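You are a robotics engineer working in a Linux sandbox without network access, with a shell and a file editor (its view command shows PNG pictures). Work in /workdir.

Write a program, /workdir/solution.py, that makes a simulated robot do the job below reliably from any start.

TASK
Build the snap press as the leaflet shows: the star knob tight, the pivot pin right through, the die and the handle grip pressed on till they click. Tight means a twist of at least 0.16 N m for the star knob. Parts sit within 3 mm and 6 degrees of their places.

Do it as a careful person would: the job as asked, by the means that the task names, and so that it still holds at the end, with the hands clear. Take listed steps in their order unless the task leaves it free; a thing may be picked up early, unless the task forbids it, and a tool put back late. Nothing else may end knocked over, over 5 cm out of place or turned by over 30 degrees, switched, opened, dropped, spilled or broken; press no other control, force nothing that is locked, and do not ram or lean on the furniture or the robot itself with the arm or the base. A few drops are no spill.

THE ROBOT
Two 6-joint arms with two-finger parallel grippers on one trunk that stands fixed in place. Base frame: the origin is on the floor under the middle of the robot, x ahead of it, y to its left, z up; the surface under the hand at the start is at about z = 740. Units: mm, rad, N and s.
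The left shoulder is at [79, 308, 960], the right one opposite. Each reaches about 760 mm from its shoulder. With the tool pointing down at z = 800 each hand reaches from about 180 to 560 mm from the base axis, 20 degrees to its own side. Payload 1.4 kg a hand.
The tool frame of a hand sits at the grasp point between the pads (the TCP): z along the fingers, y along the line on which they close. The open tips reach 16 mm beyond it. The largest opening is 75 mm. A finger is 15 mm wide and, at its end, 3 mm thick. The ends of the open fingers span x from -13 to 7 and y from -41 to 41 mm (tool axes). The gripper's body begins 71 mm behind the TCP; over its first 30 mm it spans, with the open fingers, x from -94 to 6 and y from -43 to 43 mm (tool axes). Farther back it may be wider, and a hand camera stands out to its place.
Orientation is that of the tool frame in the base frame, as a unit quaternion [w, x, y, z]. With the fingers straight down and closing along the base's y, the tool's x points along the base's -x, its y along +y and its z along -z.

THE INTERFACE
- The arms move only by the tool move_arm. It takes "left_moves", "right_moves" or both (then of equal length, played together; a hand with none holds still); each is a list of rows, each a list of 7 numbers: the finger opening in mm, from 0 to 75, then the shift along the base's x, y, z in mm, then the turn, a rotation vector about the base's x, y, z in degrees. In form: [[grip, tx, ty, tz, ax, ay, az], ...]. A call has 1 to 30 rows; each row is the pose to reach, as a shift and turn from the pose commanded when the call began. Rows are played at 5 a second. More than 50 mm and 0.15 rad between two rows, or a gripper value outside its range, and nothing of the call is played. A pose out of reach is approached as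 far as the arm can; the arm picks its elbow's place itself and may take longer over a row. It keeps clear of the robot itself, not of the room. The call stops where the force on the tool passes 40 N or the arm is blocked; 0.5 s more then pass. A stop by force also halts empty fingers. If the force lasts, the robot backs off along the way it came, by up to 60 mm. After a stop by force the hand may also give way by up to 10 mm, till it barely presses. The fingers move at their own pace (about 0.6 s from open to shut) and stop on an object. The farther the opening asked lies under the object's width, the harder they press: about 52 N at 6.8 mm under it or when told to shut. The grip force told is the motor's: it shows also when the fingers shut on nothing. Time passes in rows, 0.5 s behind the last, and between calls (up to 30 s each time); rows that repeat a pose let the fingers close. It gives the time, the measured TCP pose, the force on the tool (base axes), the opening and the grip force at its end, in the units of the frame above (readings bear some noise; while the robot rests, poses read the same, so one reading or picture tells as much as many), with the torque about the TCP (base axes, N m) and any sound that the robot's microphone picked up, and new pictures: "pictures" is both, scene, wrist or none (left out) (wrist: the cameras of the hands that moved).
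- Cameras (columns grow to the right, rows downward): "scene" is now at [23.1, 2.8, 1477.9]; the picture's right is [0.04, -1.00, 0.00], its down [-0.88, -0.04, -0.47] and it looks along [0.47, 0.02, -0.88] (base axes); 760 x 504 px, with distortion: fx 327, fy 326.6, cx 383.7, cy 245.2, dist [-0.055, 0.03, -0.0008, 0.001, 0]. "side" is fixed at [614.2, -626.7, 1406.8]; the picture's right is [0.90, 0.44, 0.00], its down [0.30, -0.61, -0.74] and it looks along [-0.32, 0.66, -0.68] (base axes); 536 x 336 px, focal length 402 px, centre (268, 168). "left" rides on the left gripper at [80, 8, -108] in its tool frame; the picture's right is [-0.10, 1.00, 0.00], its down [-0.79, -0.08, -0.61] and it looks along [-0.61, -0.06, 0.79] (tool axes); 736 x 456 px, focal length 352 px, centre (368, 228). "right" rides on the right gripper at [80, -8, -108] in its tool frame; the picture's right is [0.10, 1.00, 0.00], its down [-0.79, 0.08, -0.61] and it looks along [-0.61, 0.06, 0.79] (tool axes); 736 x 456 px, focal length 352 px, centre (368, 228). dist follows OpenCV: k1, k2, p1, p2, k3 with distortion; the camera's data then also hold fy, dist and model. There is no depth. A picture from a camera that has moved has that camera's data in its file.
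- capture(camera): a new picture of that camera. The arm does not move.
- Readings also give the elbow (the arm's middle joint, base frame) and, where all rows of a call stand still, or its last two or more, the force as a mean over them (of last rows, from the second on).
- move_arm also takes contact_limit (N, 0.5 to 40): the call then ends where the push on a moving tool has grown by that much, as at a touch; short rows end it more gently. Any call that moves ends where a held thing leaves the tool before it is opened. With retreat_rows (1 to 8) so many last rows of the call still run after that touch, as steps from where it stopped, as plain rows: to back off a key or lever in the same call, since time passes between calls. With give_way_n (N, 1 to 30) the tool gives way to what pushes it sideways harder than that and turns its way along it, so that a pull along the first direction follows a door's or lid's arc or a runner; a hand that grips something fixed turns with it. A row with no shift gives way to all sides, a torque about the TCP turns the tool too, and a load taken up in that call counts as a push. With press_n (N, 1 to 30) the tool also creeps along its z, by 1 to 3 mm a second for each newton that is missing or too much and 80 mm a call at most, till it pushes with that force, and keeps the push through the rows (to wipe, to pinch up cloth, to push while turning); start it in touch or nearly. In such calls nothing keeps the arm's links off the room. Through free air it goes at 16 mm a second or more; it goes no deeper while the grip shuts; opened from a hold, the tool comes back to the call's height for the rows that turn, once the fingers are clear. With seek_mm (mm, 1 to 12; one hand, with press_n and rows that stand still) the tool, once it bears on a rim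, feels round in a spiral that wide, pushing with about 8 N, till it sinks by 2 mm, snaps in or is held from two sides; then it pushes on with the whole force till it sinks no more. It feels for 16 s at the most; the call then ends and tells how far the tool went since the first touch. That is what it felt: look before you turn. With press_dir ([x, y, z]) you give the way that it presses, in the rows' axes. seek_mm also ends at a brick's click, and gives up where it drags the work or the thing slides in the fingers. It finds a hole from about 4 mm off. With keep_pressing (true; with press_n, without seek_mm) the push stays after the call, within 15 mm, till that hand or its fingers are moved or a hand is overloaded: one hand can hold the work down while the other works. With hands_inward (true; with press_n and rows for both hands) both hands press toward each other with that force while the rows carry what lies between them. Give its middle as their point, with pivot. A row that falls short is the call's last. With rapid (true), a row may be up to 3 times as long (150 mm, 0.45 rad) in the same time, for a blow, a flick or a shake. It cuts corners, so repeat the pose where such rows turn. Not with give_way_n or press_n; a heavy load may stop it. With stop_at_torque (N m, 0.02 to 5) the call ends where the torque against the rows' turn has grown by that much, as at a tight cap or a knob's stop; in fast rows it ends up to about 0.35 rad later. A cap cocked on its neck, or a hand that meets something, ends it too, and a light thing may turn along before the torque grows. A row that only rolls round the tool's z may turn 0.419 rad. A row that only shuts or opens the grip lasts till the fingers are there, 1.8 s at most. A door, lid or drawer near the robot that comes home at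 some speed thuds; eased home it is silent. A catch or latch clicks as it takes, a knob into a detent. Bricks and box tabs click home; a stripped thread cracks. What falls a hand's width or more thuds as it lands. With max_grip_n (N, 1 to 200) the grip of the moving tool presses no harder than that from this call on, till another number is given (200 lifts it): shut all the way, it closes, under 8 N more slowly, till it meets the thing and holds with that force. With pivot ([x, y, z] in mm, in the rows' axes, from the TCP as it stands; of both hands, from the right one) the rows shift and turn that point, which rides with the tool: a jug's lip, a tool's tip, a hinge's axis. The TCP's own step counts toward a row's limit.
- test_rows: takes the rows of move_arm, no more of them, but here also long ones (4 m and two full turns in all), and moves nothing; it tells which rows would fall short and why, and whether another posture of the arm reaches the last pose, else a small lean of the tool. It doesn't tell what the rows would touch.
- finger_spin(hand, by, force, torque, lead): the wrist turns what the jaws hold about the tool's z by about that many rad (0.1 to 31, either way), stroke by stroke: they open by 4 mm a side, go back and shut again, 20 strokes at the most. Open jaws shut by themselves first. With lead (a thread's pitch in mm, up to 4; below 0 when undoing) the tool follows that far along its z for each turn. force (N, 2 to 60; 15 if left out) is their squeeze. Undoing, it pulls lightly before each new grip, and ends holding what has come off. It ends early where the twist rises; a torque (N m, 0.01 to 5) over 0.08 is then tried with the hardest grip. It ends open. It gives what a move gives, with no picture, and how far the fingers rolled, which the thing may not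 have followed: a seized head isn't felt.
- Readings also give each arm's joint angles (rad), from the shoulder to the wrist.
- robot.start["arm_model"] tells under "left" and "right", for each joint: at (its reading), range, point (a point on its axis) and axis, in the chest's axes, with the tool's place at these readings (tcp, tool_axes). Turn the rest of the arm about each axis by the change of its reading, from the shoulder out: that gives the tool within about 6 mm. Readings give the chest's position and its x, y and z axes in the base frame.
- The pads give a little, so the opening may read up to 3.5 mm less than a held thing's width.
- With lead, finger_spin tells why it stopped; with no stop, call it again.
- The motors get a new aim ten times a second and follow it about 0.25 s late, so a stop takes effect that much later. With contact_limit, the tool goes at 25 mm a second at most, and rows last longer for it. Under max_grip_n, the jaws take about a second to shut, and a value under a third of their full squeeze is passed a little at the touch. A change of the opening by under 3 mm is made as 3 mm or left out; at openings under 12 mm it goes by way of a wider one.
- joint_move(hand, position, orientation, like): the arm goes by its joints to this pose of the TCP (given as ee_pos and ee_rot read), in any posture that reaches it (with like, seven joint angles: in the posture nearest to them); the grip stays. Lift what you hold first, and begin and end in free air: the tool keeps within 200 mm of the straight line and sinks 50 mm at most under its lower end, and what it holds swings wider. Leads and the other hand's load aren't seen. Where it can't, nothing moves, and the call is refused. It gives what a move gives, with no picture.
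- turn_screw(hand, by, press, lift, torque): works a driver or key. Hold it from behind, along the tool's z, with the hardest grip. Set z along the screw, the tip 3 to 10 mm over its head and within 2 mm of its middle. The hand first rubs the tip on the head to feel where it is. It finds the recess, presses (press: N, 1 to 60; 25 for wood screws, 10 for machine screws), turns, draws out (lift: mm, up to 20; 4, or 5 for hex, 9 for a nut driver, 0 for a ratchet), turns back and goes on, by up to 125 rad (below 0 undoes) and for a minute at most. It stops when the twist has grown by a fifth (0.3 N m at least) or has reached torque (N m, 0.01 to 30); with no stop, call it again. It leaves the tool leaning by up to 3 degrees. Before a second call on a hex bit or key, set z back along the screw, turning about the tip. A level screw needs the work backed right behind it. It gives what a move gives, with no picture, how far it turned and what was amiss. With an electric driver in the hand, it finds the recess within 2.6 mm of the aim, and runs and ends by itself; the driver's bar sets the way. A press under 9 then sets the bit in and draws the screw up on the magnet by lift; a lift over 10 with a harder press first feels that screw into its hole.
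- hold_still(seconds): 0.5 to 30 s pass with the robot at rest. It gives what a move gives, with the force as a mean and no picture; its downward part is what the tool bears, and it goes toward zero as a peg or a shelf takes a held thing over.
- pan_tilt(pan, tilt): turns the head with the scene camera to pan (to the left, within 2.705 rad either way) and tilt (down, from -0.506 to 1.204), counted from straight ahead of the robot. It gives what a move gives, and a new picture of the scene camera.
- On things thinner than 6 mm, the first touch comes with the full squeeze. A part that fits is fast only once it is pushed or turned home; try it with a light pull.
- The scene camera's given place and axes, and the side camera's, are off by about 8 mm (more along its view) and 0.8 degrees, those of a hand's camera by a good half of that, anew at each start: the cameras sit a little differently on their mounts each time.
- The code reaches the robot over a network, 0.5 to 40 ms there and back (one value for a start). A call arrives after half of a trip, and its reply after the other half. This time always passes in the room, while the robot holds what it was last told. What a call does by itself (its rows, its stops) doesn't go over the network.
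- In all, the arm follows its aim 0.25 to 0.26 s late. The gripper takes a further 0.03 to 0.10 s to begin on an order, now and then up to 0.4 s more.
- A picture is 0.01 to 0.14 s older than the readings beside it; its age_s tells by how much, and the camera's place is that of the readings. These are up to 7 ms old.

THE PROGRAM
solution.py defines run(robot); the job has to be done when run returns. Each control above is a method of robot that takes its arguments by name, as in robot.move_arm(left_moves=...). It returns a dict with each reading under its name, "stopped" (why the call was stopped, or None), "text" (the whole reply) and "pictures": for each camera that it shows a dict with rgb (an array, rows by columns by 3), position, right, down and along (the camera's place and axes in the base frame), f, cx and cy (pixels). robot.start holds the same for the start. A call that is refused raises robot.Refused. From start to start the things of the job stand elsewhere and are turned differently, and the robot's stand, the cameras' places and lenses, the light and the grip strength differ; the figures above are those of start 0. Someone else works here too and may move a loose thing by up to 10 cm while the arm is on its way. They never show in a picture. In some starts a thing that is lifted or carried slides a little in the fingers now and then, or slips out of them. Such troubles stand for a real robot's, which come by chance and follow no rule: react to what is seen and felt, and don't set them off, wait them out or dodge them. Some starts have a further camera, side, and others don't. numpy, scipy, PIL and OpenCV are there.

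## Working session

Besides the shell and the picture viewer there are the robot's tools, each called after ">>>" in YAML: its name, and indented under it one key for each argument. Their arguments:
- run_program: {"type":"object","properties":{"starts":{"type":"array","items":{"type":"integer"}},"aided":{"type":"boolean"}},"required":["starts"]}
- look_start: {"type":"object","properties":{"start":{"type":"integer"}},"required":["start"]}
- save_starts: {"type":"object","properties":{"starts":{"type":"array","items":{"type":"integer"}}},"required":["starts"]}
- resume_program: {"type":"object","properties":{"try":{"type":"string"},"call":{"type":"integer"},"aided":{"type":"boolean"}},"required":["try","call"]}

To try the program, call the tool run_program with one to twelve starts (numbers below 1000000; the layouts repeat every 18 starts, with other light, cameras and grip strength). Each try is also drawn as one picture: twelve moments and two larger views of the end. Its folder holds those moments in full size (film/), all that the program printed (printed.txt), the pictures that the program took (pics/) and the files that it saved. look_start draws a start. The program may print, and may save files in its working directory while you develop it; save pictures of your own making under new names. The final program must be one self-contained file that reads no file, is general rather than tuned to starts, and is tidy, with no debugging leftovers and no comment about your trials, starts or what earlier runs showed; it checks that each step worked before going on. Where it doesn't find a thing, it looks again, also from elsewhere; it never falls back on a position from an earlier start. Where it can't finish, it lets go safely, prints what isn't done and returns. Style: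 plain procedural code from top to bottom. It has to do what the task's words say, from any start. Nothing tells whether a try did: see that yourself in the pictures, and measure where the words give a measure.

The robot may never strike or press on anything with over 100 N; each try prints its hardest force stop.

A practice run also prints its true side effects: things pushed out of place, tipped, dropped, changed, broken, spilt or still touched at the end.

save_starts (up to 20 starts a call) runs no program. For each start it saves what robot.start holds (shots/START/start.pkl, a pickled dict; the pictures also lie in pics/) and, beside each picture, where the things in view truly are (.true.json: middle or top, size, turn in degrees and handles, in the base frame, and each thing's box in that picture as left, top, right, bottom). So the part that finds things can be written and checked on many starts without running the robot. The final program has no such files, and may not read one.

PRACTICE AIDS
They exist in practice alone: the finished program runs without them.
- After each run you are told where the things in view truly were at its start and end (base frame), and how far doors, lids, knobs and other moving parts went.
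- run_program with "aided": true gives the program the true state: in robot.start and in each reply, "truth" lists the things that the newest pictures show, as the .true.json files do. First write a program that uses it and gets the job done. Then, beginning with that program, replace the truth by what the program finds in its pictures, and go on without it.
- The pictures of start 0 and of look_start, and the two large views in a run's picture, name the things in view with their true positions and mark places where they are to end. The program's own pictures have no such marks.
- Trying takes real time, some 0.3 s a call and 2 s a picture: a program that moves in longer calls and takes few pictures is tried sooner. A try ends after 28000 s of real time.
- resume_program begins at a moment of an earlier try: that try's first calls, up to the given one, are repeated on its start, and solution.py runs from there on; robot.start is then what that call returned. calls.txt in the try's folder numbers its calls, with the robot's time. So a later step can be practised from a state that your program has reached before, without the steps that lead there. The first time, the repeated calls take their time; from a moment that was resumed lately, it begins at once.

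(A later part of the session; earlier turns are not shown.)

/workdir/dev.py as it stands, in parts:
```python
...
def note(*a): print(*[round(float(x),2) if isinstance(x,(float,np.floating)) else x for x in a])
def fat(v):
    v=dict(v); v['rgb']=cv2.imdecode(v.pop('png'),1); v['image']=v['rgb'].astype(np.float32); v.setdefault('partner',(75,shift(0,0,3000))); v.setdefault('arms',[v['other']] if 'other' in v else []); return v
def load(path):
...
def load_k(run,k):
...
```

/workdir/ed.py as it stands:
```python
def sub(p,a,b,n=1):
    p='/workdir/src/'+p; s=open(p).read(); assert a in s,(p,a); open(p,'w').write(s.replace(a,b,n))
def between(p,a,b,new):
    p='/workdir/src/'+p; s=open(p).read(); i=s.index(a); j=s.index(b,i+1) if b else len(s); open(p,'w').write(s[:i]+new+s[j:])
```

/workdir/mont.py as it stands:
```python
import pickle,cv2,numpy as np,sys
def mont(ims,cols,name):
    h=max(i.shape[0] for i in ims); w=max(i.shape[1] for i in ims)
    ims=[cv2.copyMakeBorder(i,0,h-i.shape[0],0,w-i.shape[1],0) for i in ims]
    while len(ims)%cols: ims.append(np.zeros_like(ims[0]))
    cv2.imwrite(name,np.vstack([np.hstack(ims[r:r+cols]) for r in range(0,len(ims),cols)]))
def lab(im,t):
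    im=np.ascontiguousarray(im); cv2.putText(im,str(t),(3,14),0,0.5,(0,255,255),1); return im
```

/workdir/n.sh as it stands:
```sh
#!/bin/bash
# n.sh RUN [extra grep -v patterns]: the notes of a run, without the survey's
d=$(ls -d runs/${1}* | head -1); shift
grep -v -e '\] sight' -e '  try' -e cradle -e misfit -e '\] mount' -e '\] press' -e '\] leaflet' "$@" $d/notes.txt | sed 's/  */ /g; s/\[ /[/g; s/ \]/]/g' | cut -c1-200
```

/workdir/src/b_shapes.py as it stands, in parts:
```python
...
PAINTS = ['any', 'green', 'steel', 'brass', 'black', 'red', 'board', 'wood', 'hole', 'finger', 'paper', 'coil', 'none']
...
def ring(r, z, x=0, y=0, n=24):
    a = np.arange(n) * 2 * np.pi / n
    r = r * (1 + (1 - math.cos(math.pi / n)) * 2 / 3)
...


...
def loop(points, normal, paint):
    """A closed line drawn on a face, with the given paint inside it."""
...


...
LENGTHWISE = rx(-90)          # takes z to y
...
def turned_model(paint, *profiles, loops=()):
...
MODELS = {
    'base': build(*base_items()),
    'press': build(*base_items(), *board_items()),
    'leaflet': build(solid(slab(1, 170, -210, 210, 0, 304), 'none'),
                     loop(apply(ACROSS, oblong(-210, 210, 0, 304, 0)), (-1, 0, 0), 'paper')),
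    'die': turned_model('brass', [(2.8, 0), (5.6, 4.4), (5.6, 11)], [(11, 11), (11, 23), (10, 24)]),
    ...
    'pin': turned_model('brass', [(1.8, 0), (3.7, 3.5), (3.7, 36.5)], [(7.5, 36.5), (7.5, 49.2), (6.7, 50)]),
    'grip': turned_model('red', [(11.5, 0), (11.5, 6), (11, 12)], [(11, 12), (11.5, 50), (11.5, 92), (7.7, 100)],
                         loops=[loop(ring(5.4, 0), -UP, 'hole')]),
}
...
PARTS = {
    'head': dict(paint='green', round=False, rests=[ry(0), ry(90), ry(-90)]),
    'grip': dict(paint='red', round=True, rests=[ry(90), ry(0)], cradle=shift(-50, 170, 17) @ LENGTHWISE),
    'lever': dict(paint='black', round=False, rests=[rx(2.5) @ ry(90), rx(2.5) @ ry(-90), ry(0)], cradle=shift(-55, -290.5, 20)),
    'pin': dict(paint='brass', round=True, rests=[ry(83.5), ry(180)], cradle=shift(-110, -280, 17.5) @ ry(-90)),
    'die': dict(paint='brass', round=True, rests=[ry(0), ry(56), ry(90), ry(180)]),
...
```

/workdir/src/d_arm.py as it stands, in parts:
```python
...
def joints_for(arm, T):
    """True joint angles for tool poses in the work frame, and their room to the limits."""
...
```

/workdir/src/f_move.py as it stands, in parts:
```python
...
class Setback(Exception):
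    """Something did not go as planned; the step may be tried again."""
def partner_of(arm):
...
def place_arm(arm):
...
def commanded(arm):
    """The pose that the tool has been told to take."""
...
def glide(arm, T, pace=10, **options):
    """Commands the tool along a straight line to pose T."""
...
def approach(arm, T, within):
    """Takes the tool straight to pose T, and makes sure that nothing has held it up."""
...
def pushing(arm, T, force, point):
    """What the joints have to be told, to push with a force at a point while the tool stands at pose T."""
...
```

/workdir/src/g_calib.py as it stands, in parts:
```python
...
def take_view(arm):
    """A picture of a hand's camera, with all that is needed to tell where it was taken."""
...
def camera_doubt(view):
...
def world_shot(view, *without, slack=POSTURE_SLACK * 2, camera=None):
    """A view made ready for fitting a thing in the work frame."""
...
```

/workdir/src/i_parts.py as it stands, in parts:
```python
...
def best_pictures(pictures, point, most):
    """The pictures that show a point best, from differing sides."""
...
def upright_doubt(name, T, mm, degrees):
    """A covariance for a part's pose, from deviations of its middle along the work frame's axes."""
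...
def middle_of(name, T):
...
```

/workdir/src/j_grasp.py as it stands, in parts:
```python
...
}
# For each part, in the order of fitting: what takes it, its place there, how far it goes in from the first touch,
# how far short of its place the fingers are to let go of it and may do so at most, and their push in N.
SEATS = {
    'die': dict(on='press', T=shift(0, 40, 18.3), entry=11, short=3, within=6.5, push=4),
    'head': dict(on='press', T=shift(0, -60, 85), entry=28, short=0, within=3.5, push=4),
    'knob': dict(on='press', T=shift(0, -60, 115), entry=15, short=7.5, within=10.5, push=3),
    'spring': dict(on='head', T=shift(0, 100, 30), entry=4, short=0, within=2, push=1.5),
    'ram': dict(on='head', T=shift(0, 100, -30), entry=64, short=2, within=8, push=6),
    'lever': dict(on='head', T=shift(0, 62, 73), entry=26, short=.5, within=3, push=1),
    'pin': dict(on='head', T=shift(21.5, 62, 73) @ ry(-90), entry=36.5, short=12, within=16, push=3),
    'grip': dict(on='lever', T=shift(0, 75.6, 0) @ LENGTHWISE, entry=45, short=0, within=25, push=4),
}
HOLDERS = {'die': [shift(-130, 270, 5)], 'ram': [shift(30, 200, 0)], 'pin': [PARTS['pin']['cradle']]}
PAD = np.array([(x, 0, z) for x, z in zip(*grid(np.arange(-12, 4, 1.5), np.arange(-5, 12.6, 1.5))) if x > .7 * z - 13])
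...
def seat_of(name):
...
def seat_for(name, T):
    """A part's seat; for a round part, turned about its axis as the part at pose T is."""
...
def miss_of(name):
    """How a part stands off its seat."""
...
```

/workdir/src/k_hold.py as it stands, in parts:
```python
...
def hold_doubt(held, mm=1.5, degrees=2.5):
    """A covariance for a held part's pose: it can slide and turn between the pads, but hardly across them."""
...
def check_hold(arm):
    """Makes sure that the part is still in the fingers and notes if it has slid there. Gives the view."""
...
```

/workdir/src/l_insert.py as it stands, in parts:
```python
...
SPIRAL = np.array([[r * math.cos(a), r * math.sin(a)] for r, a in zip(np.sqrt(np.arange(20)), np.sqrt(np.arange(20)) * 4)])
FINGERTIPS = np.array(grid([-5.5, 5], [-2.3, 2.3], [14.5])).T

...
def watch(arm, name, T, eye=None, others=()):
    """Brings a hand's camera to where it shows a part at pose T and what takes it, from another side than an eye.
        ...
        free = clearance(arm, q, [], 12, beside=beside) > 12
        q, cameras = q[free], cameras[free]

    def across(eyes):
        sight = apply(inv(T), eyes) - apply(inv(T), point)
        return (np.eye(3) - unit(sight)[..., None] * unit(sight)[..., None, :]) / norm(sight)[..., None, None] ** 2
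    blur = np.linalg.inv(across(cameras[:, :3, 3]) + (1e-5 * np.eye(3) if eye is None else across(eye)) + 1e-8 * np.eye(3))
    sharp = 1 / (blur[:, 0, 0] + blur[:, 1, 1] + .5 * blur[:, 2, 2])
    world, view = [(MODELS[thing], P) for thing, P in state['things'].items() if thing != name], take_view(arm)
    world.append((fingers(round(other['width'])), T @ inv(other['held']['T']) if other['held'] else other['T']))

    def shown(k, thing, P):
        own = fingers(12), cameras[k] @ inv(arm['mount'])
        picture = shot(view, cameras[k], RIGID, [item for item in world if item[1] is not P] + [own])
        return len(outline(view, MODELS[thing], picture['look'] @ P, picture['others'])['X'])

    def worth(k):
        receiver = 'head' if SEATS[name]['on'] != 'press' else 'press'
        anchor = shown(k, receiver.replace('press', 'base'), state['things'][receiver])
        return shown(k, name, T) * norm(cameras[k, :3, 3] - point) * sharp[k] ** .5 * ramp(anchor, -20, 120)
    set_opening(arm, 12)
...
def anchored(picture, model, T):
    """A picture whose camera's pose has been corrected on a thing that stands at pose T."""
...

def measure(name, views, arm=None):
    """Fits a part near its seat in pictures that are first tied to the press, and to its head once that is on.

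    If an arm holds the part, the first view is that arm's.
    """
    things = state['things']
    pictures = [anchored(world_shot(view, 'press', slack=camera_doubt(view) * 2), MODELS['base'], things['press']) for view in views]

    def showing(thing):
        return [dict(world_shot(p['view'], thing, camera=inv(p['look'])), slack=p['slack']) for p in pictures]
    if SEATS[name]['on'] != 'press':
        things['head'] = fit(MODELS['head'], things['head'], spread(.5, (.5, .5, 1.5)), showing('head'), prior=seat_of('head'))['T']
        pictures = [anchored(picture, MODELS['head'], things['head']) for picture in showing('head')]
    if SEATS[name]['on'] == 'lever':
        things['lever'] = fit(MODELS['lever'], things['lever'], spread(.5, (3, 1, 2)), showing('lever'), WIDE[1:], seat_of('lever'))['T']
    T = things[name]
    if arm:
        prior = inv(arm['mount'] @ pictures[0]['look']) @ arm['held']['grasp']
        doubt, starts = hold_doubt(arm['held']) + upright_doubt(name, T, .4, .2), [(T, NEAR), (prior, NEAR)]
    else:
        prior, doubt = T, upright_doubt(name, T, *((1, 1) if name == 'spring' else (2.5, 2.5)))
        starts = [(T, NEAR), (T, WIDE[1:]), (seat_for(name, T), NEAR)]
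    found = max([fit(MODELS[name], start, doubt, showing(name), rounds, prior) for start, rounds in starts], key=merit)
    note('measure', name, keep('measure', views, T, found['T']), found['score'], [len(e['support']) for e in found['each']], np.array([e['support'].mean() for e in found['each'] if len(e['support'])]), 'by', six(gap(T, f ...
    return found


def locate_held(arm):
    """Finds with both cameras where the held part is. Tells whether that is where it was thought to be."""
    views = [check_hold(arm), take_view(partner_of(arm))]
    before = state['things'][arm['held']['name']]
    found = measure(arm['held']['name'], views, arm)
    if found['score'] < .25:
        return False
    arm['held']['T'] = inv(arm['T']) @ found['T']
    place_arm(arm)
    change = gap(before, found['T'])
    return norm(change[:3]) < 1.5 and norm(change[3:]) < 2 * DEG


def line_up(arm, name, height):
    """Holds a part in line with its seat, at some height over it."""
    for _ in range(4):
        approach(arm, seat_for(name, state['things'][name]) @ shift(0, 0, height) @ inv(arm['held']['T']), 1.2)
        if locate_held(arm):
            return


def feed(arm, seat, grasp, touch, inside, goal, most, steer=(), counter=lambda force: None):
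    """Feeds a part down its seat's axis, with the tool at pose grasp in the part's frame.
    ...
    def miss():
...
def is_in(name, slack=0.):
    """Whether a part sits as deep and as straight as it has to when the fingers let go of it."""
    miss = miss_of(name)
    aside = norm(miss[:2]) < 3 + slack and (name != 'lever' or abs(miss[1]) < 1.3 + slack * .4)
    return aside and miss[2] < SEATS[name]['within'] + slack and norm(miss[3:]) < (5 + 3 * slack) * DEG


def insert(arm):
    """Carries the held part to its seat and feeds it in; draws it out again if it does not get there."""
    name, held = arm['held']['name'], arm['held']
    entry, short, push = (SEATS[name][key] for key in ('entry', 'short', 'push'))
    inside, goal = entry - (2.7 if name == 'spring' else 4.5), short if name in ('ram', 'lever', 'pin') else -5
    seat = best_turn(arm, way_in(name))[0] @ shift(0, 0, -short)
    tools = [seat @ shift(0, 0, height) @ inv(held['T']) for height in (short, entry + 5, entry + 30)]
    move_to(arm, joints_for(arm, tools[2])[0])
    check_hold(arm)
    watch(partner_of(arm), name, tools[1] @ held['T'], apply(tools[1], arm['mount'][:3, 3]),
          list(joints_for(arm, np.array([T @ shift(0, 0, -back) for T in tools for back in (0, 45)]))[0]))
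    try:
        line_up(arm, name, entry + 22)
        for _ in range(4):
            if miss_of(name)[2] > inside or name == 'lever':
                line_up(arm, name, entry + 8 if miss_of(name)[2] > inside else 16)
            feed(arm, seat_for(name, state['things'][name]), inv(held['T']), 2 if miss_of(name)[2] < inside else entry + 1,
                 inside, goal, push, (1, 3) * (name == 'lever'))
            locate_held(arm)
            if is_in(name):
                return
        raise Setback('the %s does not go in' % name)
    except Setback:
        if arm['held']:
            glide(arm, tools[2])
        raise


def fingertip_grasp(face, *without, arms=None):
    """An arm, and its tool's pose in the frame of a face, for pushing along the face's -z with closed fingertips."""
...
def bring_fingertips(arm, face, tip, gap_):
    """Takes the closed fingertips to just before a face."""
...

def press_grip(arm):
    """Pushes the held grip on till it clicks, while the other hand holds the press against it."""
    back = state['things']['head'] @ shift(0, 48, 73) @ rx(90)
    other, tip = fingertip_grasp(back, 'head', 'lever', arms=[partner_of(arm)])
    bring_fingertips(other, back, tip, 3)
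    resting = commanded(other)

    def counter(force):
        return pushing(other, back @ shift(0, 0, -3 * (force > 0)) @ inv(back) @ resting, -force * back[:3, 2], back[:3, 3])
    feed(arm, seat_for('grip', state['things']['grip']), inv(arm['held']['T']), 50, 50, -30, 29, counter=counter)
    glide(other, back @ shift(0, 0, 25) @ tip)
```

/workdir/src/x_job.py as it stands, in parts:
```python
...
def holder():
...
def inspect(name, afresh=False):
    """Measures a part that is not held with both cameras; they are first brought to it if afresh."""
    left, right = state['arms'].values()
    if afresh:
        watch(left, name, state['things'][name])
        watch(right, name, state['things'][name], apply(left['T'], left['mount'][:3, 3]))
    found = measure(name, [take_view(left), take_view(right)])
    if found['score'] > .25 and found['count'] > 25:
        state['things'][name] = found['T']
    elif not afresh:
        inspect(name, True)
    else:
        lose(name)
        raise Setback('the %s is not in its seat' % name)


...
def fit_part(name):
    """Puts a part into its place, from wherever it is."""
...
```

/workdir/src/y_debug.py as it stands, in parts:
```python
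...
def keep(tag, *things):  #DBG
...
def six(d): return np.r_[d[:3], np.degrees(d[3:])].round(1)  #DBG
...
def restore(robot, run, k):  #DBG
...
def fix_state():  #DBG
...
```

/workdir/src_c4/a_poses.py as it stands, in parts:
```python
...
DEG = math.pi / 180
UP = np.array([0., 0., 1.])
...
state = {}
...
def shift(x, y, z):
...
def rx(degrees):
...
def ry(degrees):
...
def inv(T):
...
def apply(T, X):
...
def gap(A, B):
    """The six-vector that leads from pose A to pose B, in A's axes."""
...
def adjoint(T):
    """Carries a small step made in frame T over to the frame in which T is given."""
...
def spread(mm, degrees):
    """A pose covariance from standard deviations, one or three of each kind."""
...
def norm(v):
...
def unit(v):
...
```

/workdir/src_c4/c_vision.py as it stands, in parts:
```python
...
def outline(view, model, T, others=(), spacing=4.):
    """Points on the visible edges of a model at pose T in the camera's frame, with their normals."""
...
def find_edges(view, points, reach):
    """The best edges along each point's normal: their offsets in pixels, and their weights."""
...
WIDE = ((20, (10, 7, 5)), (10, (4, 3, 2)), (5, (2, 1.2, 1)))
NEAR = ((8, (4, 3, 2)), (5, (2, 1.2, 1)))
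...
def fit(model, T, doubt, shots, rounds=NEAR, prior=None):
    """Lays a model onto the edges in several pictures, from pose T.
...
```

View /workdir/v/a.png

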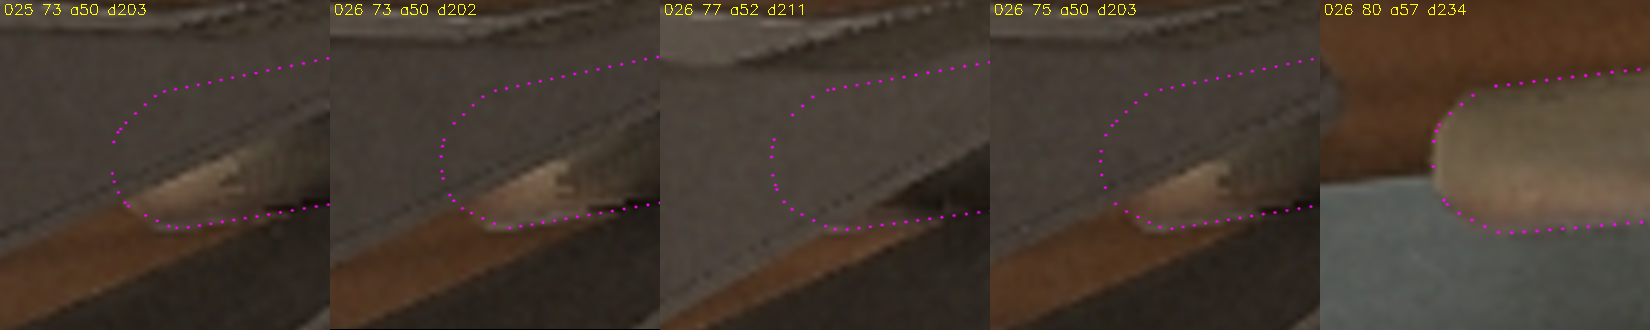

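```bash
cd /workdir; cat > e.py <<'E'
from ed import *
sub('b_shapes.py',"loop(ring(5.4, 0), -UP, 'hole')","loop(ring(5.7, 0), -UP, 'hole')")
between('l_insert.py',"    def across(eyes):","    world, view =","""    def across(eyes):
        sight = apply(inv(T), eyes) - apply(inv(T), point)
        both, sideways = [np.einsum('...i,...j', v, v) for v in (unit(sight), unit(np.cross(sight, UP)))]
        return (.7 * sideways * PARTS[name]['round'] + .3 * (np.eye(3) - both)) / norm(sight)[..., None, None] ** 2
    blur = np.linalg.inv(across(cameras[:, :3, 3]) + (5e-6 * np.eye(3) if eye is None else across(eye)) + 1e-8 * np.eye(3))
    sharp = 1 / (blur[:, 0, 0] + blur[:, 1, 1] + .2 * blur[:, 2, 2])
""")
sub('l_insert.py',"""        receiver = 'head' if SEATS[name]['on'] != 'press' else 'press'
        anchor = shown(k, receiver.replace('press', 'base'), state['things'][receiver])
""","""        anchor = shown(k, SEATS[name]['on'].replace('press', 'base'), state['things'][SEATS[name]['on']])
""")
between('l_insert.py',"def measure(","def line_up(",'''def measure(name, views, arm=None):
    """Fits a part near its seat in pictures that are first tied to the press, and then to what takes the part.

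    If an arm holds the part, the first view is that arm's.
    """
    things = state['things']
    pictures = [world_shot(view, 'press', slack=camera_doubt(view) * 2 + spread(1, .2)) for view in views]
    pictures = [anchored(picture, MODELS['base'], things['press']) for picture in pictures]

    def showing(thing):
        return [dict(world_shot(p['view'], thing, camera=inv(p['look'])), slack=p['slack']) for p in pictures]
    for thing, degrees in RECEIVERS[SEATS[name]['on']]:
        things[thing] = fit(MODELS[thing], things[thing], spread(.5, degrees), showing(thing), WIDE[1:], seat_of(thing))['T']
        pictures = [anchored(picture, MODELS[thing], things[thing]) for picture in showing(thing)]
    T = things[name]
    if arm:
        prior, carry = inv(arm['mount'] @ pictures[0]['look']) @ arm['held']['grasp'], adjoint(inv(pictures[0]['look'] @ T))
        doubt, starts = hold_doubt(arm['held']) + carry @ pictures[0]['slack'] @ carry.T, [(T, NEAR), (prior, NEAR)]
    else:
        prior, doubt = T, upright_doubt(name, T, *((1, 1) if name == 'spring' else (2.5, 2.5)))
        starts = [(T, NEAR), (T, WIDE[1:]), (seat_for(name, T), NEAR)]
    found = max([fit(MODELS[name], start, doubt, showing(name), rounds, prior) for start, rounds in starts], key=merit)
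    note('measure', name, keep('measure', views, T, found['T']), found['score'], [len(e['support']) for e in found['each']], np.array([e['support'].mean() for e in found['each'] if len(e['support'])]), 'by', six(gap(T, found['T'])), 'seat', six(gap(seat_of(name), found['T'] @ inv(seat_for(name, found['T'])) @ seat_of(name))), 'sd', np.sqrt(np.diag(found['doubt'])[:3]))  #DBG
    return found


def eye_of(arm):
    return apply(arm['T'], arm['mount'][:3, 3])


def locate_held(arm, way=None):
    """Finds with both cameras where the held part is. Tells whether that is where it was thought to be.

    Given the arm's joint angles along its way, the other hand looks from two sides and keeps off that way.
    """
    name, other = arm['held']['name'], partner_of(arm)
    views, before = [check_hold(arm), take_view(other)], state['things'][name]
    if way:
        watch(other, name, before, eye_of(other), way)
        views.append(take_view(other))
    found = measure(name, views, arm)
    if found['score'] < .25:
        return False
    arm['held']['T'] = inv(arm['T']) @ found['T']
    place_arm(arm)
    change = gap(before, found['T'])
    return norm(change[:3]) < 1.5 and norm(change[3:]) < 2 * DEG


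''')
sub('l_insert.py',"FINGERTIPS =","""RECEIVERS = {'press': [], 'head': [('head', (.5, .5, 1.5))], 'lever': [('head', (.5, .5, 1.5)), ('lever', (2, 1, 2.5))]}
FINGERTIPS =""")
between('l_insert.py',"    watch(partner_of(arm), name, tools[1]","        raise Setback('the %s does not go in'","""    way = list(joints_for(arm, np.array([T @ shift(0, 0, -back) for T in tools for back in (0, 45)]))[0])
    watch(partner_of(arm), name, tools[1] @ held['T'], apply(tools[1], arm['mount'][:3, 3]), way)
    try:
        line_up(arm, name, entry + 22)
        for _ in range(4):
            if miss_of(name)[2] > inside or name == 'lever':
                line_up(arm, name, entry + 10 if miss_of(name)[2] > inside else 16)
                locate_held(arm, way)
            feed(arm, seat_for(name, state['things'][name]), inv(held['T']), 2 if miss_of(name)[2] < inside else entry + 1,
                 inside, goal, push, (1, 3) * (name == 'lever'))
            locate_held(arm)
            if is_in(name):
                return
""")
sub('x_job.py',"apply(left['T'], left['mount'][:3, 3])","eye_of(left)")
sub('j_grasp.py',"entry=45, short=0, within=25","entry=42.5, short=0, within=25")
E
python3 e.py; python3 vz.py 028 100,102,104 grip 75 1; cat > body.py <<'E'

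def run(robot):
    restore(robot, '028', 95)
    for name in ('grip',):
        fit_part(name)
E
./build.sh body.py
```

```text
   anchor left 0.0 0 [0. 0. 0. 0. 0. 0.]
   anchor right 0.0 0 [0. 0. 0. 0. 0. 0.]
   anchor left 0.0 0 [0. 0. 0. 0. 0. 0.]
   anchor right 0.61 129 [-1.9 -1.  -1.3 -0.1  0.1 -0.1]
   anchor left 0.0 0 [0. 0. 0. 0. 0. 0.]
   anchor right 0.7 131 [ 0.6  0.1  0.2 -0.  -0.   0.3]
measure grip  0.66 [113, 74] [0.71 0.62] by [-0.9 -0.9 -0.8 -0.  -0.2  0. ] seat [-0.1  0.9 65.6 -0.3  0.4 -0. ] sd [0.43 0.48 0.91]
100 head [-0.1 -0.  -0.1 -0.  -0.2 -0. ] lever [ 0.8 -0.2  0.1  0.3 -0.3 -1.2]
   anchor left 0.0 0 [0. 0. 0. 0. 0. 0.]
   anchor right 0.0 0 [0. 0. 0. 0. 0. 0.]
   anchor left 0.0 0 [0. 0. 0. 0. 0. 0.]
   anchor right 0.61 130 [-1.9 -1.  -1.3 -0.1  0.1 -0. ]
   anchor left 0.0 0 [0. 0. 0. 0. 0. 0.]
   anchor right 0.7 131 [ 0.5  0.   0.1 -0.  -0.1  0.3]
measure grip  0.68 [111, 73] [0.72 0.67] by [-0.9 -1.3 -1.5 -0.1 -0.3  0.1] seat [ 0.8  1.2 51.5 -0.2 -0.1 -0. ] sd [0.42 0.45 0.89]
102 head [-0.1 -0.  -0.1 -0.  -0.2 -0. ] lever [ 0.7 -0.2 -0.   0.3 -0.3 -1.4]
   anchor left 0.29 7 [-1.  -0.9 -0.  -0.1  0.1 -0.1]
   anchor right 0.0 0 [0. 0. 0. 0. 0. 0.]
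   anchor left 0.0 0 [0. 0. 0. 0. 0. 0.]
   anchor right 0.47 132 [-1.8 -0.7 -1.2 -0.  -0.  -0.1]
   anchor left 0.0 0 [0. 0. 0. 0. 0. 0.]
   anchor right 0.73 131 [ 0.5 -0.1  0.3 -0.   0.   0.2]
measure grip  0.72 [112, 70] [0.74 0.73] by [-0.7 -0.9 -0.9  0.  -0.3  0. ] seat [ 0.5  0.6 39.7  0.4 -0.9 -0. ] sd [0.44 0.49 0.79]
104 head [-0.1 -0.  -0.1 -0.  -0.3  0. ] lever [ 0.7 -0.9  0.3 -0.  -0.1 -2. ]
```

View /workdir/v/a.png

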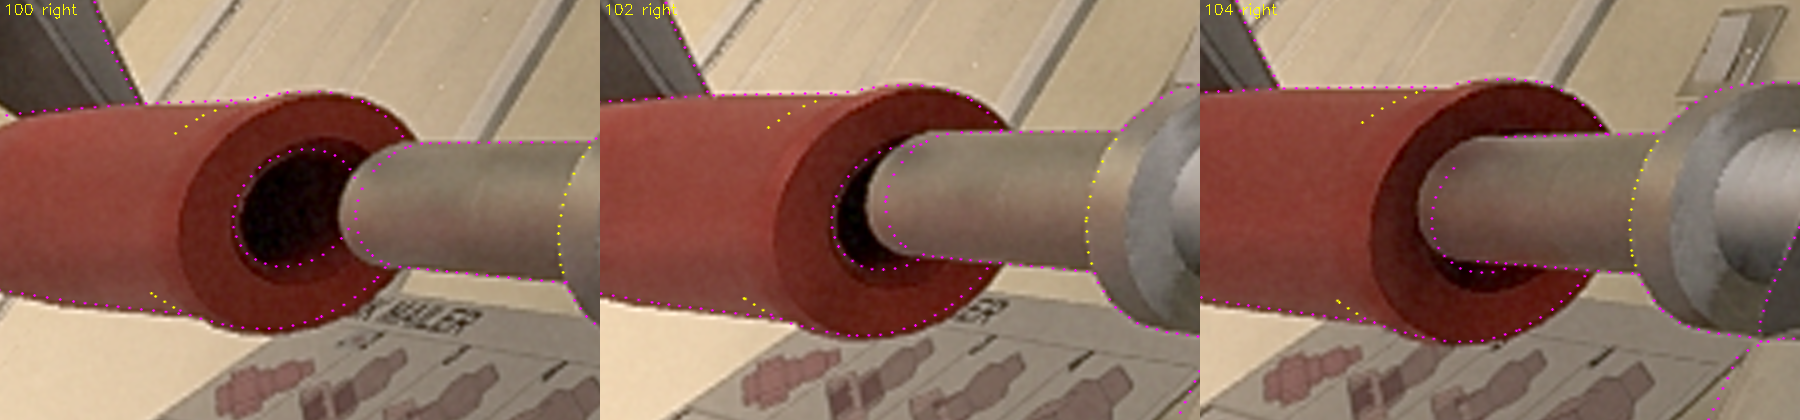

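>>> resume_program:
  try: "028_start22"
  call: 836

```text
start 22: the program crashed; ended at 1112 s after 69 calls; force stops 0; side effects: press grip is still touched; picture: runs/030_start22/film.png
truly, at the start (base frame, mm): press head middle [572.0, -143.0, 792.0], turned -99.0 degrees; return spring middle [303.0, 2.0, 759.0], turned -112.0 degrees; press ram middle [519.0, 298.0, 794.0], turned -19.0 degrees; press lever middle [430.0, -237.0, 769.0], turned 71.0 degrees; pivot pin middle [350.0, -280.0, 767.0], turned -90.0 degrees; lower die middle [362.0, 314.0, 761.0], turned -107.0 degrees; star knob middle [381.0, -223.0, 760.0], turned -46.0 degrees; handle grip middle [435.0, 220.0, 766.0], turned 177.0 degrees; snap press work board middle [435.0, 0.0, 759.0], turned -90.0 degrees; snap press base middle [485.0, 3.0, 814.0], turned -90.0 degrees
truly, at the end (base frame, mm): press head middle [485.0, -11.0, 877.0], turned -90.0 degrees; return spring middle [486.0, 40.0, 874.0], turned -70.0 degrees; press ram middle [486.0, 40.0, 850.0], turned -48.0 degrees; press lever middle [484.0, 56.0, 906.0], turned 94.0 degrees; pivot pin middle [481.0, 3.0, 906.0], turned -90.0 degrees; star knob middle [485.0, -60.0, 875.0], turned -4.0 degrees; handle grip middle [484.0, 197.0, 904.0], turned 179.0 degrees; snap press base middle [485.0, 3.0, 814.0], turned -90.0 degrees; snap press work board middle [435.0, 0.0, 759.0], turned -90.0 degrees; snap press leaflet middle [760.0, -74.0, 873.0], turned -87.0 degrees; folded orange pouch middle [460.0, 565.0, 749.0], turned -96.0 degrees; coiled strap middle [360.0, 581.0, 749.0], turned 90.0 degrees; folded green pouch middle [560.0, 600.0, 749.0], turned -86.0 degrees
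truly, parts that move: pink mailer right inner wall turns from 90 (shut) to 0 (open) degrees: 0 at the start, 0 to 0 on the way, 0 at the end
Traceback (most recent call last):
  File "solution.py", line 2296, in run
    fit_part(name)
    ~~~~~~~~^^^^^^
  File "solution.py", line 2234, in fit_part
    insert(arm)
    ~~~~~~^^^^^
  File "solution.py", line 2031, in insert
    raise Setback('the %s does not go in' % name)
<run_path>.Setback: the grip does not go in
```

```bash
cd /workdir; ./n.sh 030 -e anchor -e '\] hold' | cut -c1-170 | sed -n '1,70p'
```

```text
[694 0] restored 836 [array([-0., 0., 0., 0., -0., -0.]), array([0., 0., 0., -0., 0., -0.])]
[697 2] watch [83.44 -86.47 92.58] own [-126.61 79.52 63.13] 853
[698 2] measure grip k098@844 0.62 [111, 106] [0.7 0.55] by [-0.6 2.7 -2.2 0.7 0.6 0.2] seat [0.9 -1.1 61.4 -0.2 -1.4 0.] sd [0.33 0.82 0.55]
[700 2] measure grip k100@848 0.62 [111, 102] [0.71 0.55] by [0.2 -0.2 -0.3 -0.2 -0. 0.1] seat [-0.5 -0.5 64.4 -0.1 -0.1 0.] sd [0.34 0.85 0.56]
[702 2] measure grip k102@852 0.64 [111, 106] [0.72 0.58] by [-0.3 0.3 0.7 0.1 0.1 -0.] seat [0.9 0. 54.1 0. -0.1 -0.] sd [0.31 0.81 0.5]
[704 3] watch [-100.93 -87.97 54.99] own [82.11 -95.59 96.06] 804
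[704 4] measure grip k104@858 0.52 [113, 107, 128] [0.71 0.5 0.38] by [0.7 -2.6 0.4 -0.5 -0.3 0.1] seat [-1. 1.9 54.8 0.3 0.6 -0.] sd [0.28 0.25 0.27]
[704 4] feed [-0.1 -2.2 54.8 -0.5 -0.4 -0.] trails 5.0 f -2.4 F [0.24 -0.96 -0.] w 21.6 19
[705 4] feed [-0.3 -3.1 51.4 -0.4 -0.4 0.4] trails 0.1 f -0.8 F [0.82 -0.96 -0.1] w 21.5 19
[706 4] feed [-1.4 -3.1 48.7 -0.4 0.2 0.3] trails -0.12 f -0.8 F [-1.46 -0.29 0.31] w 21.5 19
[707 4] feed [-0.4 -0.6 46.8 -0.2 0.1 -0.] trails 0.49 f -0.8 F [-2.14 -1.04 0.81] w 21.5 19
[708 4] feed [0.2 1.5 44.7 0.2 -0. -0.3] trails 0.88 f -0.8 F [-3.24 -0.74 0.02] w 21.5 19
[709 4] feed [0.3 0.2 41.7 0.1 -0.1 -0.3] trails 0.88 f -0.99 F [-1.23 0.86 0.31] w 21.5 19
[710 4] feed [0.2 0.2 40.1 0.1 0.1 0.] trails 0.88 f -0.63 F [-1.96 -1.73 1.71] w 21.5 19
[711 4] feed [-1.2 0.4 39.3 0.3 0.4 0.3] trails 0.88 f 0.07 F [-0.34 -0.38 -0.1] w 21.5 19
[712 4] feed [0.3 0.5 35.2 0.2 -0. 0.3] trails 0.88 f -0.57 F [-2.86 0.09 0.22] w 21.5 19
[713 4] feed [1.1 0. 29.1 0.1 -0.3 0.5] trails 0.88 f -1.04 F [0.75 -0.69 -0.2] w 21.5 19
[714 4] feed [1. 0.1 24.2 -0.1 -0.1 0.2] trails 0.88 f -0.99 F [0.24 -0.38 0.6] w 21.5 19
[715 4] feed [1.5 0.2 18.8 -0.1 -0.3 0.2] trails 0.88 f -1.15 F [0.19 -1.63 -0.4] w 21.5 19
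[716 4] feed [1.3 0.5 14.8 -0. -0.3 0.3] trails 0.88 f -0.74 F [-0.27 -0.07 1.2] w 21.5 19
[717 4] feed [1.5 0.1 9. -0.1 -0.3 0.3] trails 0.88 f -1.07 F [-0.97 0.12 2.21] w 21.5 19
[718 4] feed [1.3 0.2 5.2 -0.1 -0.3 0.4] trails 0.88 f -0.59 F [-1.74 0. 1.31] w 21.5 19
[719 4] feed [1.1 0.2 0.3 -0.1 -0.2 0.3] trails 0.88 f -0.55 F [1.94 0.12 0.09] w 21.5 19
[720 4] feed [0.2 1. -2. -0. 0.1 0.3] trails 0.88 f 0.55 F [-1.17 -0.22 1.91] w 21.5 19
[721 4] feed [0.1 1.3 -2.8 0.2 0.2 0.3] trails 0.88 f 2.23 F [0.37 0.38 4.5] w 21.5 19
[722 4] feed [0.1 1.2 -3.3 0.2 0.1 0.2] trails 0.88 f 4.0 F [0.49 0.19 5.2] w 21.5 19
[724 4] eased [-0.5 1.2 -1.6 0.2 0.3 0.2] [0.39 -0.7 -0.4]
[724 4] measure grip k106@880 0.66 [112, 145] [0.73 0.62] by [8. -1. 0.4 -0.2 -3.9 -0.1] seat [-7.8 -4.4 -0.6 -1.5 1.9 0.] sd [0.75 0.25 0.34]
[724 4] feed [9. -0.2 -0.6 0.3 -2.5 0.] trails 3.26 f -2.4 F [0.38 -0.7 -0.41] w 21.5 19
[725 4] feed [8.7 -0.2 -1.5 0.4 -2.4 0.1] trails 3.26 f -0.73 F [0.68 0.43 2.59] w 21.5 19
[726 4] feed [8.9 0.1 -1.7 0.5 -2.3 0.1] trails 3.26 f 1.19 F [-0.22 0.41 4.21] w 21.5 19
[727 4] feed [9.2 -0.1 -2.1 0.4 -2.5 0.1] trails 3.26 f 3.03 F [5.29 -1.51 4.36] w 21.5 19
[728 4] feed [10.1 -0.2 -3.3 0.4 -2.6 -0.1] trails 3.26 f 4.55 F [0.51 0.69 7.39] w 21.5 19
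[730 4] eased [9. -0.3 -1.9 0.4 -2.2 -0.] [0.04 -0.59 1.5]
[730 4] measure grip k108@888 0.68 [113, 143] [0.74 0.64] by [-0.8 0. 0.3 0. 0.7 -0.1] seat [-6.9 -4. -1.6 -1.1 1.1 0.] sd [0.76 0.25 0.38]
[730 4] feed [8. -0.1 -1.6 0.4 -1.5 0.] trails 5.77 f -2.4 F [0.04 -0.59 1.5] w 21.5 19
[731 4] feed [7.6 -0.1 -1.9 0.4 -1.5 0.1] trails 5.77 f -0.52 F [2.28 0.43 5.45] w 21.5 19
[732 4] feed [8. 0.1 -2.2 0.5 -1.5 0.1] trails 5.77 f 1.33 F [1.6 -1.72 6.55] w 21.5 19
[733 4] feed [8.5 0.6 -3.2 0.6 -1.5 0.2] trails 5.77 f 2.96 F [-0.9 -1.58 10.02] w 21.5 19
[734 4] feed [8.8 -0.2 -4. 0.6 -1.5 0.1] trails 5.77 f 4.62 F [1.95 -0.72 10.05] w 21.5 19
[736 4] eased [8.1 -0.1 -2.7 0.6 -1.3 0.1] [2.18 -0.58 2.64]
[736 5] measure grip k110@896 0.68 [111, 142] [0.73 0.66] by [1.1 0.1 1.7 0. -1. -0.1] seat [-8.2 -4.7 -0.8 -1.6 1.6 -0.] sd [0.74 0.25 0.33]
[736 5] feed [9.5 -0.2 -0.8 0.6 -2.2 -0.] trails 8.4 f -2.4 F [2.18 -0.58 2.64] w 21.5 19
[737 5] feed [9.3 -0.1 -0.9 0.7 -2.2 0.] trails 8.4 f -0.47 F [2.58 -0.31 6.53] w 21.5 19
[738 5] feed [8.5 -0. -0.7 0.7 -1.8 0.] trails 8.4 f 1.63 F [5.98 -0.36 8.14] w 21.5 19
[739 5] feed [8.9 -0. -1.8 0.6 -1.9 -0.1] trails 8.4 f 3.2 F [2.12 -0.11 10.65] w 21.5 19
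[740 5] feed [8.9 0.1 -2.4 0.6 -2.1 0.] trails 8.4 f 4.96 F [3.81 -2.04 12.09] w 21.5 19
[742 5] eased [8.2 -0.1 -1.2 0.5 -2. 0.1] [1.08 -1.31 3.77]
[742 5] measure grip k112@904 0.66 [114, 140] [0.72 0.64] by [0.9 0.2 0.5 0.1 -0.5 0.] seat [-7.9 -4.6 -0.7 -1.9 1.7 0.] sd [0.75 0.25 0.34]
```

```bash
cd /workdir; python3 vz.py 030 104,106 grip 100 12
```

```text
   anchor left 0.0 0 [0. 0. 0. 0. 0. 0.]
   anchor right 0.0 0 [0. 0. 0. 0. 0. 0.]
   anchor right 0.0 0 [0. 0. 0. 0. 0. 0.]
   anchor left 0.0 0 [0. 0. 0. 0. 0. 0.]
   anchor right 0.0 0 [0. 0. 0. 0. 0. 0.]
   anchor right 0.57 101 [-0.2 -0.6  1.  -0.1 -0.  -0.1]
   anchor left 0.0 0 [0. 0. 0. 0. 0. 0.]
   anchor right 0.8 118 [ 0.3 -0.7 -0.2 -0.  -0.  -0.1]
   anchor right 0.71 227 [ 0.6 -0.2 -0.3  0.1 -0.   0.2]
measure grip  0.52 [111, 109, 127] [0.72 0.49 0.38] by [ 0.7 -2.7  0.4 -0.5 -0.3  0.1] seat [-1.   1.9 54.7  0.3  0.6 -0. ] sd [0.28 0.25 0.27]
104 head [-0.  -0.   0.1 -0.1  0.  -0.2] lever [ 0.1 -0.5 -0.2 -0.1 -0.1 -0.1]
   anchor left 0.57 57 [-0.4  0.3  0.8  0.  -0.2 -0.2]
   anchor right 0.0 0 [0. 0. 0. 0. 0. 0.]
   anchor left 0.0 0 [0. 0. 0. 0. 0. 0.]
   anchor right 0.61 98 [-0.5 -0.7  0.9 -0.1  0.  -0. ]
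   anchor left 0.0 0 [0. 0. 0. 0. 0. 0.]
   anchor right 0.7 154 [ 0.5 -0.5 -0.2  0.1  0.  -0.1]
measure grip  0.67 [112, 145] [0.75 0.62] by [ 7.1 -1.  -0.  -0.2 -3.2 -0.1] seat [-7.  -4.  -1.1 -1.2  1.4  0. ] sd [0.77 0.25 0.35]
106 head [-0.  -0.1  0.1 -0.1  0.1 -0.2] lever [-0.1 -1.3 -0.1 -0.4 -0.1 -1.2]
```

View /workdir/v/a.png

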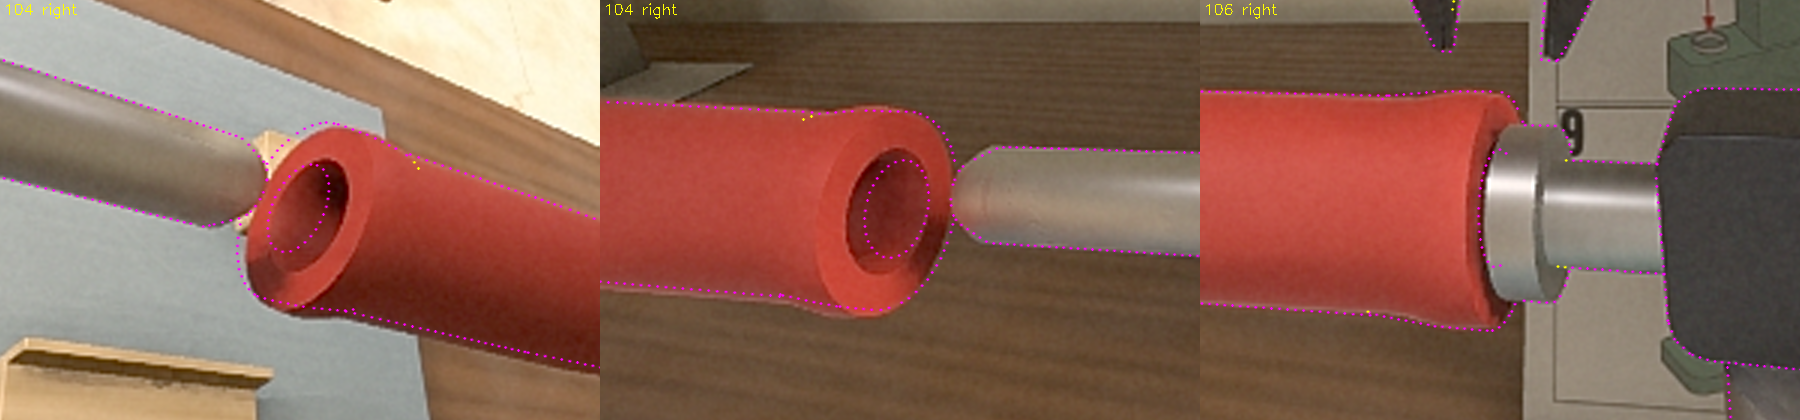

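```bash
cd /workdir; cat > t23.py <<'E'
from dev import *
import dev
from scipy.optimize import minimize
dev.keep=lambda *a:''; dev.note=lambda *a:None
# pictures with the grip at a known pose: in its cradle (truth: middle (-50,220,17)), camera anchored on the press
P=[]
for f in sorted(glob.glob('runs/*/k*_survey.pkl'))[-6:]:
    data=pickle.load(open(f,'rb')); state.clear(); state.update(data[0]); fix_state(); state['things']={'press':np.eye(4)}
    pics=[world_shot(fat(v),'grip') for v in data[1] if 'hand' in v]
    P.append(best_pictures(pics,np.array([-50,220,17.]),5)); print(f)
for k in (104,):
    views=load_k('030',k)[0]; arm=holder(); found=measure('grip',views,arm); Q=[e['shot'] for e in found['each']]; T0=found['T']
def profile(pics,T,free):
    r=fit(MODELS['grip'],T,free,pics); rows=[]
    for e in r['each']:
        if 'points' not in e or len(e['points']['X'])<6: continue
        v=e['shot']['view']; pts=outline(v,MODELS['grip'],e['T'],e['shot']['others'],1.5); off,w=find_edges(v,pts,4)
        X=apply(e['T'],pts['X']); ok=(w[:,0]>.4)&(pts['paint']==PAINTS.index('red'))
        rows+=list(np.c_[pts['X'][:,2],norm(pts['X'][:,:2]),off[:,0]*X[:,2]/v['f'],X[:,2]][ok])
    return r,np.array(rows)
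R=[]
for pics in P:
    r,rows=profile(pics,PARTS['grip']['cradle'],spread(.3,.2)); R.append(rows); print(round(r['score'],2),middle_of('grip',r['T']))
for rows in (np.vstack(R),profile(Q,T0,spread(2,1))[1]):
  for a,b in zip(*(lambda z:(z[:-1],z[1:]))([-.1,.01,3,6,9,12,16,22,30,40,50,60,70,80,86,92,96,99.9,101])):
    m=(rows[:,0]>=a)&(rows[:,0]<b)
    if m.sum()>2: print('%5.1f'%a,m.sum(),'r %.2f off %.2f sd %.2f d %.0f'%(rows[m,1].mean(),np.median(rows[m,2]),rows[m,2].std(),rows[m,3].mean()))
  print()
E
python3 t23.py
```

```text
Traceback (most recent call last):
  File "/workdir/t23.py", line 8, in <module>
    data=pickle.load(open(f,'rb')); state.clear(); state.update(data[0]); fix_state(); state['things']={'press':np.eye(4)}
                                                                          ~~~~~~~~~^^
  File "/workdir/src/y_debug.py", line 49, in fix_state
    if np.ndim(v['load']) == 0: v['load'] = np.array([0, 0, 0, v['load']])  #DBG
               ~^^^^^^^^
KeyError: 'load'
```

```bash
cd /workdir; ls runs/*/k*_survey.pkl | tr '\n' ' '; sed -i "s/data=pickle.load(open(f,'rb')); state.clear(); state.update(data\[0\]); fix_state();/data=pickle.load(open(f,'rb')); state.clear(); state.update(data[0]); [v.update(load=NO_LOAD) for v in data[1]];/" t23.py; python3 t23.py
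```

```text
runs/016_start22/k001_survey.pkl runs/017_start22/k001_survey.pkl runs/016_start22/k001_survey.pkl
runs/017_start22/k001_survey.pkl
0.71 [-49.89 220.    17.13]
0.7 [-49.95 220.08  17.08]
 -0.1 177 r 11.50 off 0.03 sd 0.31 d 357
  0.0 31 r 11.57 off 0.33 sd 0.26 d 337
  3.0 36 r 11.56 off 0.47 sd 0.31 d 348
  6.0 38 r 11.45 off 0.36 sd 0.40 d 342
  9.0 31 r 11.17 off 0.23 sd 0.67 d 345
 12.0 59 r 11.05 off 0.47 sd 0.92 d 353
 16.0 58 r 11.16 off 0.38 sd 0.62 d 343
 22.0 77 r 11.25 off 0.54 sd 0.53 d 342
 30.0 98 r 11.37 off 0.64 sd 0.42 d 342
 40.0 97 r 11.50 off 0.68 sd 0.40 d 344
 50.0 99 r 11.56 off 0.74 sd 0.27 d 342
 60.0 100 r 11.57 off 0.71 sd 0.42 d 334
 70.0 98 r 11.57 off 0.56 sd 0.52 d 335
 80.0 60 r 11.57 off 0.54 sd 0.35 d 336
 86.0 73 r 11.56 off 0.32 sd 0.37 d 338
 92.0 62 r 10.89 off 0.22 sd 0.54 d 356
 96.0 35 r 8.83 off -0.13 sd 0.45 d 355
 99.9 84 r 7.70 off -0.72 sd 0.28 d 369

 -0.1 83 r 11.50 off -0.22 sd 0.21 d 138
  0.0 17 r 11.57 off 0.53 sd 0.23 d 134
  3.0 19 r 11.55 off 0.81 sd 0.25 d 134
  6.0 19 r 11.45 off 0.54 sd 0.22 d 135
  9.0 24 r 11.12 off 0.34 sd 0.29 d 139
 12.0 11 r 11.10 off 0.38 sd 0.20 d 142
 16.0 34 r 11.16 off 0.38 sd 0.26 d 139
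 22.0 64 r 11.25 off 0.31 sd 0.26 d 137
 30.0 78 r 11.37 off 0.38 sd 0.30 d 140
 40.0 80 r 11.50 off 0.43 sd 0.31 d 143
 50.0 69 r 11.57 off 0.44 sd 0.31 d 144
 60.0 69 r 11.57 off 0.50 sd 0.22 d 148
 70.0 69 r 11.57 off 0.38 sd 0.20 d 150
 80.0 41 r 11.57 off 0.23 sd 0.20 d 153
 86.0 69 r 11.52 off -0.09 sd 0.45 d 163
 92.0 14 r 10.41 off 0.09 sd 0.54 d 146
 96.0 19 r 8.75 off -0.12 sd 0.38 d 142
 99.9 40 r 7.70 off -0.03 sd 0.42 d 138
```

```bash
cd /workdir; cat > e.py <<'E'
from ed import *
between('b_shapes.py',"    'grip': turned_model('red'","}\n# Where","""    'grip': turned_model('red', [(11.2, 0), (12.1, 1), (12.1, 5), (11.5, 11)],
                         [(11.5, 11), (12.1, 50), (12.1, 65), (11.7, 86), (10.9, 93.5), (7.6, 99.6)],
                         loops=[loop(ring(6.8, 0), -UP, 'hole')]),
""")
between('j_grasp.py',"# For each part, in the order","HOLDERS =","""# For each part, in the order of fitting: what takes it, its place there, how far it goes in from the first touch,
# how far short of its place the fingers are to let go of it, how far short and aside it may then seem, and their push in N.
SEATS = {
    'die': dict(on='press', T=shift(0, 40, 18.3), entry=11, short=3, within=6.5, aside=4, push=4),
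    'head': dict(on='press', T=shift(0, -60, 85), entry=28, short=0, within=3.5, aside=4, push=4),
    'knob': dict(on='press', T=shift(0, -60, 115), entry=15, short=7.5, within=10.5, aside=4, push=3),
    'spring': dict(on='head', T=shift(0, 100, 30), entry=4, short=0, within=2, aside=3, push=1.5),
    'ram': dict(on='head', T=shift(0, 100, -30), entry=64, short=2, within=8, aside=5, push=6),
    'lever': dict(on='head', T=shift(0, 62, 73), entry=26, short=.5, within=3, aside=3.5, push=1),
    'pin': dict(on='head', T=shift(21.5, 62, 73) @ ry(-90), entry=36.5, short=12, within=16, aside=4, push=3),
    'grip': dict(on='lever', T=shift(0, 75.6, 0) @ LENGTHWISE, entry=44, short=0, within=25, aside=10, push=3),
}
""")
sub('l_insert.py',"aside = norm(miss[:2]) < 3 + slack","aside = norm(miss[:2]) < SEATS[name]['aside'] + slack")
sub('l_insert.py',"(5 + 3 * slack) * DEG","(6 + 3 * slack) * DEG")
between('l_insert.py',"            if miss_of(name)[2] > inside or name == 'lever':","            locate_held(arm)\n            if is_in","""            height = entry + 10 if miss_of(name)[2] > inside - 12 else miss_of(name)[2] + 14
            line_up(arm, name, height)
            locate_held(arm, way)
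            feed(arm, seat_for(name, state['things'][name]), inv(held['T']), entry + 1 if height > entry else height - 9,
                 inside, goal, push, (1, 3) * (name == 'lever'))
""")
between('l_insert.py',"def press_grip(",None,'''def press_grip(arm):
    """Pushes the held grip on till it clicks, while the other hand holds the press against it."""
    back = state['things']['head'] @ shift(0, 48, 73) @ rx(90)
    other, tip = fingertip_grasp(back, 'head', 'lever', arms=[partner_of(arm)])
    bring_fingertips(other, back, tip, 3)
    resting, grasp, height = commanded(other), inv(arm['held']['T']), miss_of('grip')[2]

    def counter(force):
        return pushing(other, back @ shift(0, 0, -3 * (force > 0)) @ inv(back) @ resting, -force * back[:3, 2], back[:3, 3])
    seat = state['things']['grip'] @ shift(0, 0, -height)
    approach(arm, seat @ shift(0, 0, height + 15) @ grasp, 2)
    feed(arm, seat, grasp, height + 4, 50, -30, 29, counter=counter)
    glide(other, back @ shift(0, 0, 25) @ tip)
''')
E
python3 e.py; python3 t23.py | awk 'NR>4{printf "%s:%s ",$1,$6} NF==0{print ""}';  python3 vz.py 030 104,106 grip 100 12 | grep -v anchor; ./build.sh body.py
```

```text
-0.1:0.04 0.0:-0.08 3.0:-0.11 6.0:-0.27 9.0:-0.02 12.0:-0.20 16.0:-0.06 22.0:0.02 30.0:0.10 40.0:0.10 50.0:0.17 60.0:0.20 70.0:0.21 80.0:0.26 86.0:0.46 92.0:0.12 96.0:-0.20 : 
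-0.1:0.20 0.0:0.11 3.0:0.22 6.0:0.01 9.0:-0.02 12.0:-0.11 16.0:-0.07 22.0:-0.02 30.0:-0.04 40.0:-0.05 50.0:0.15 60.0:0.26 70.0:0.28 80.0:0.27 86.0:0.27 92.0:0.16 96.0:-0.10 : 
measure grip  0.71 [110, 114, 135] [0.77 0.73 0.66] by [ 0.4 -2.7  1.2 -0.5 -0.4 -0. ] seat [-0.8  2.1 55.5  0.3  0.7  0. ] sd [0.28 0.25 0.25]
104 head [-0.  -0.   0.1 -0.1  0.  -0.2] lever [ 0.1 -0.5 -0.2 -0.1 -0.1 -0.1]
measure grip  0.77 [111, 139] [0.8  0.77] by [ 0.4 -0.6  1.1 -0.  -0.2 -0.1] seat [-1.1 -0.8  0.3  0.2 -1.3  0. ] sd [0.83 0.23 0.32]
106 head [-0.  -0.1  0.1 -0.1  0.1 -0.2] lever [-0.1 -1.3 -0.1 -0.4 -0.1 -1.2]
```

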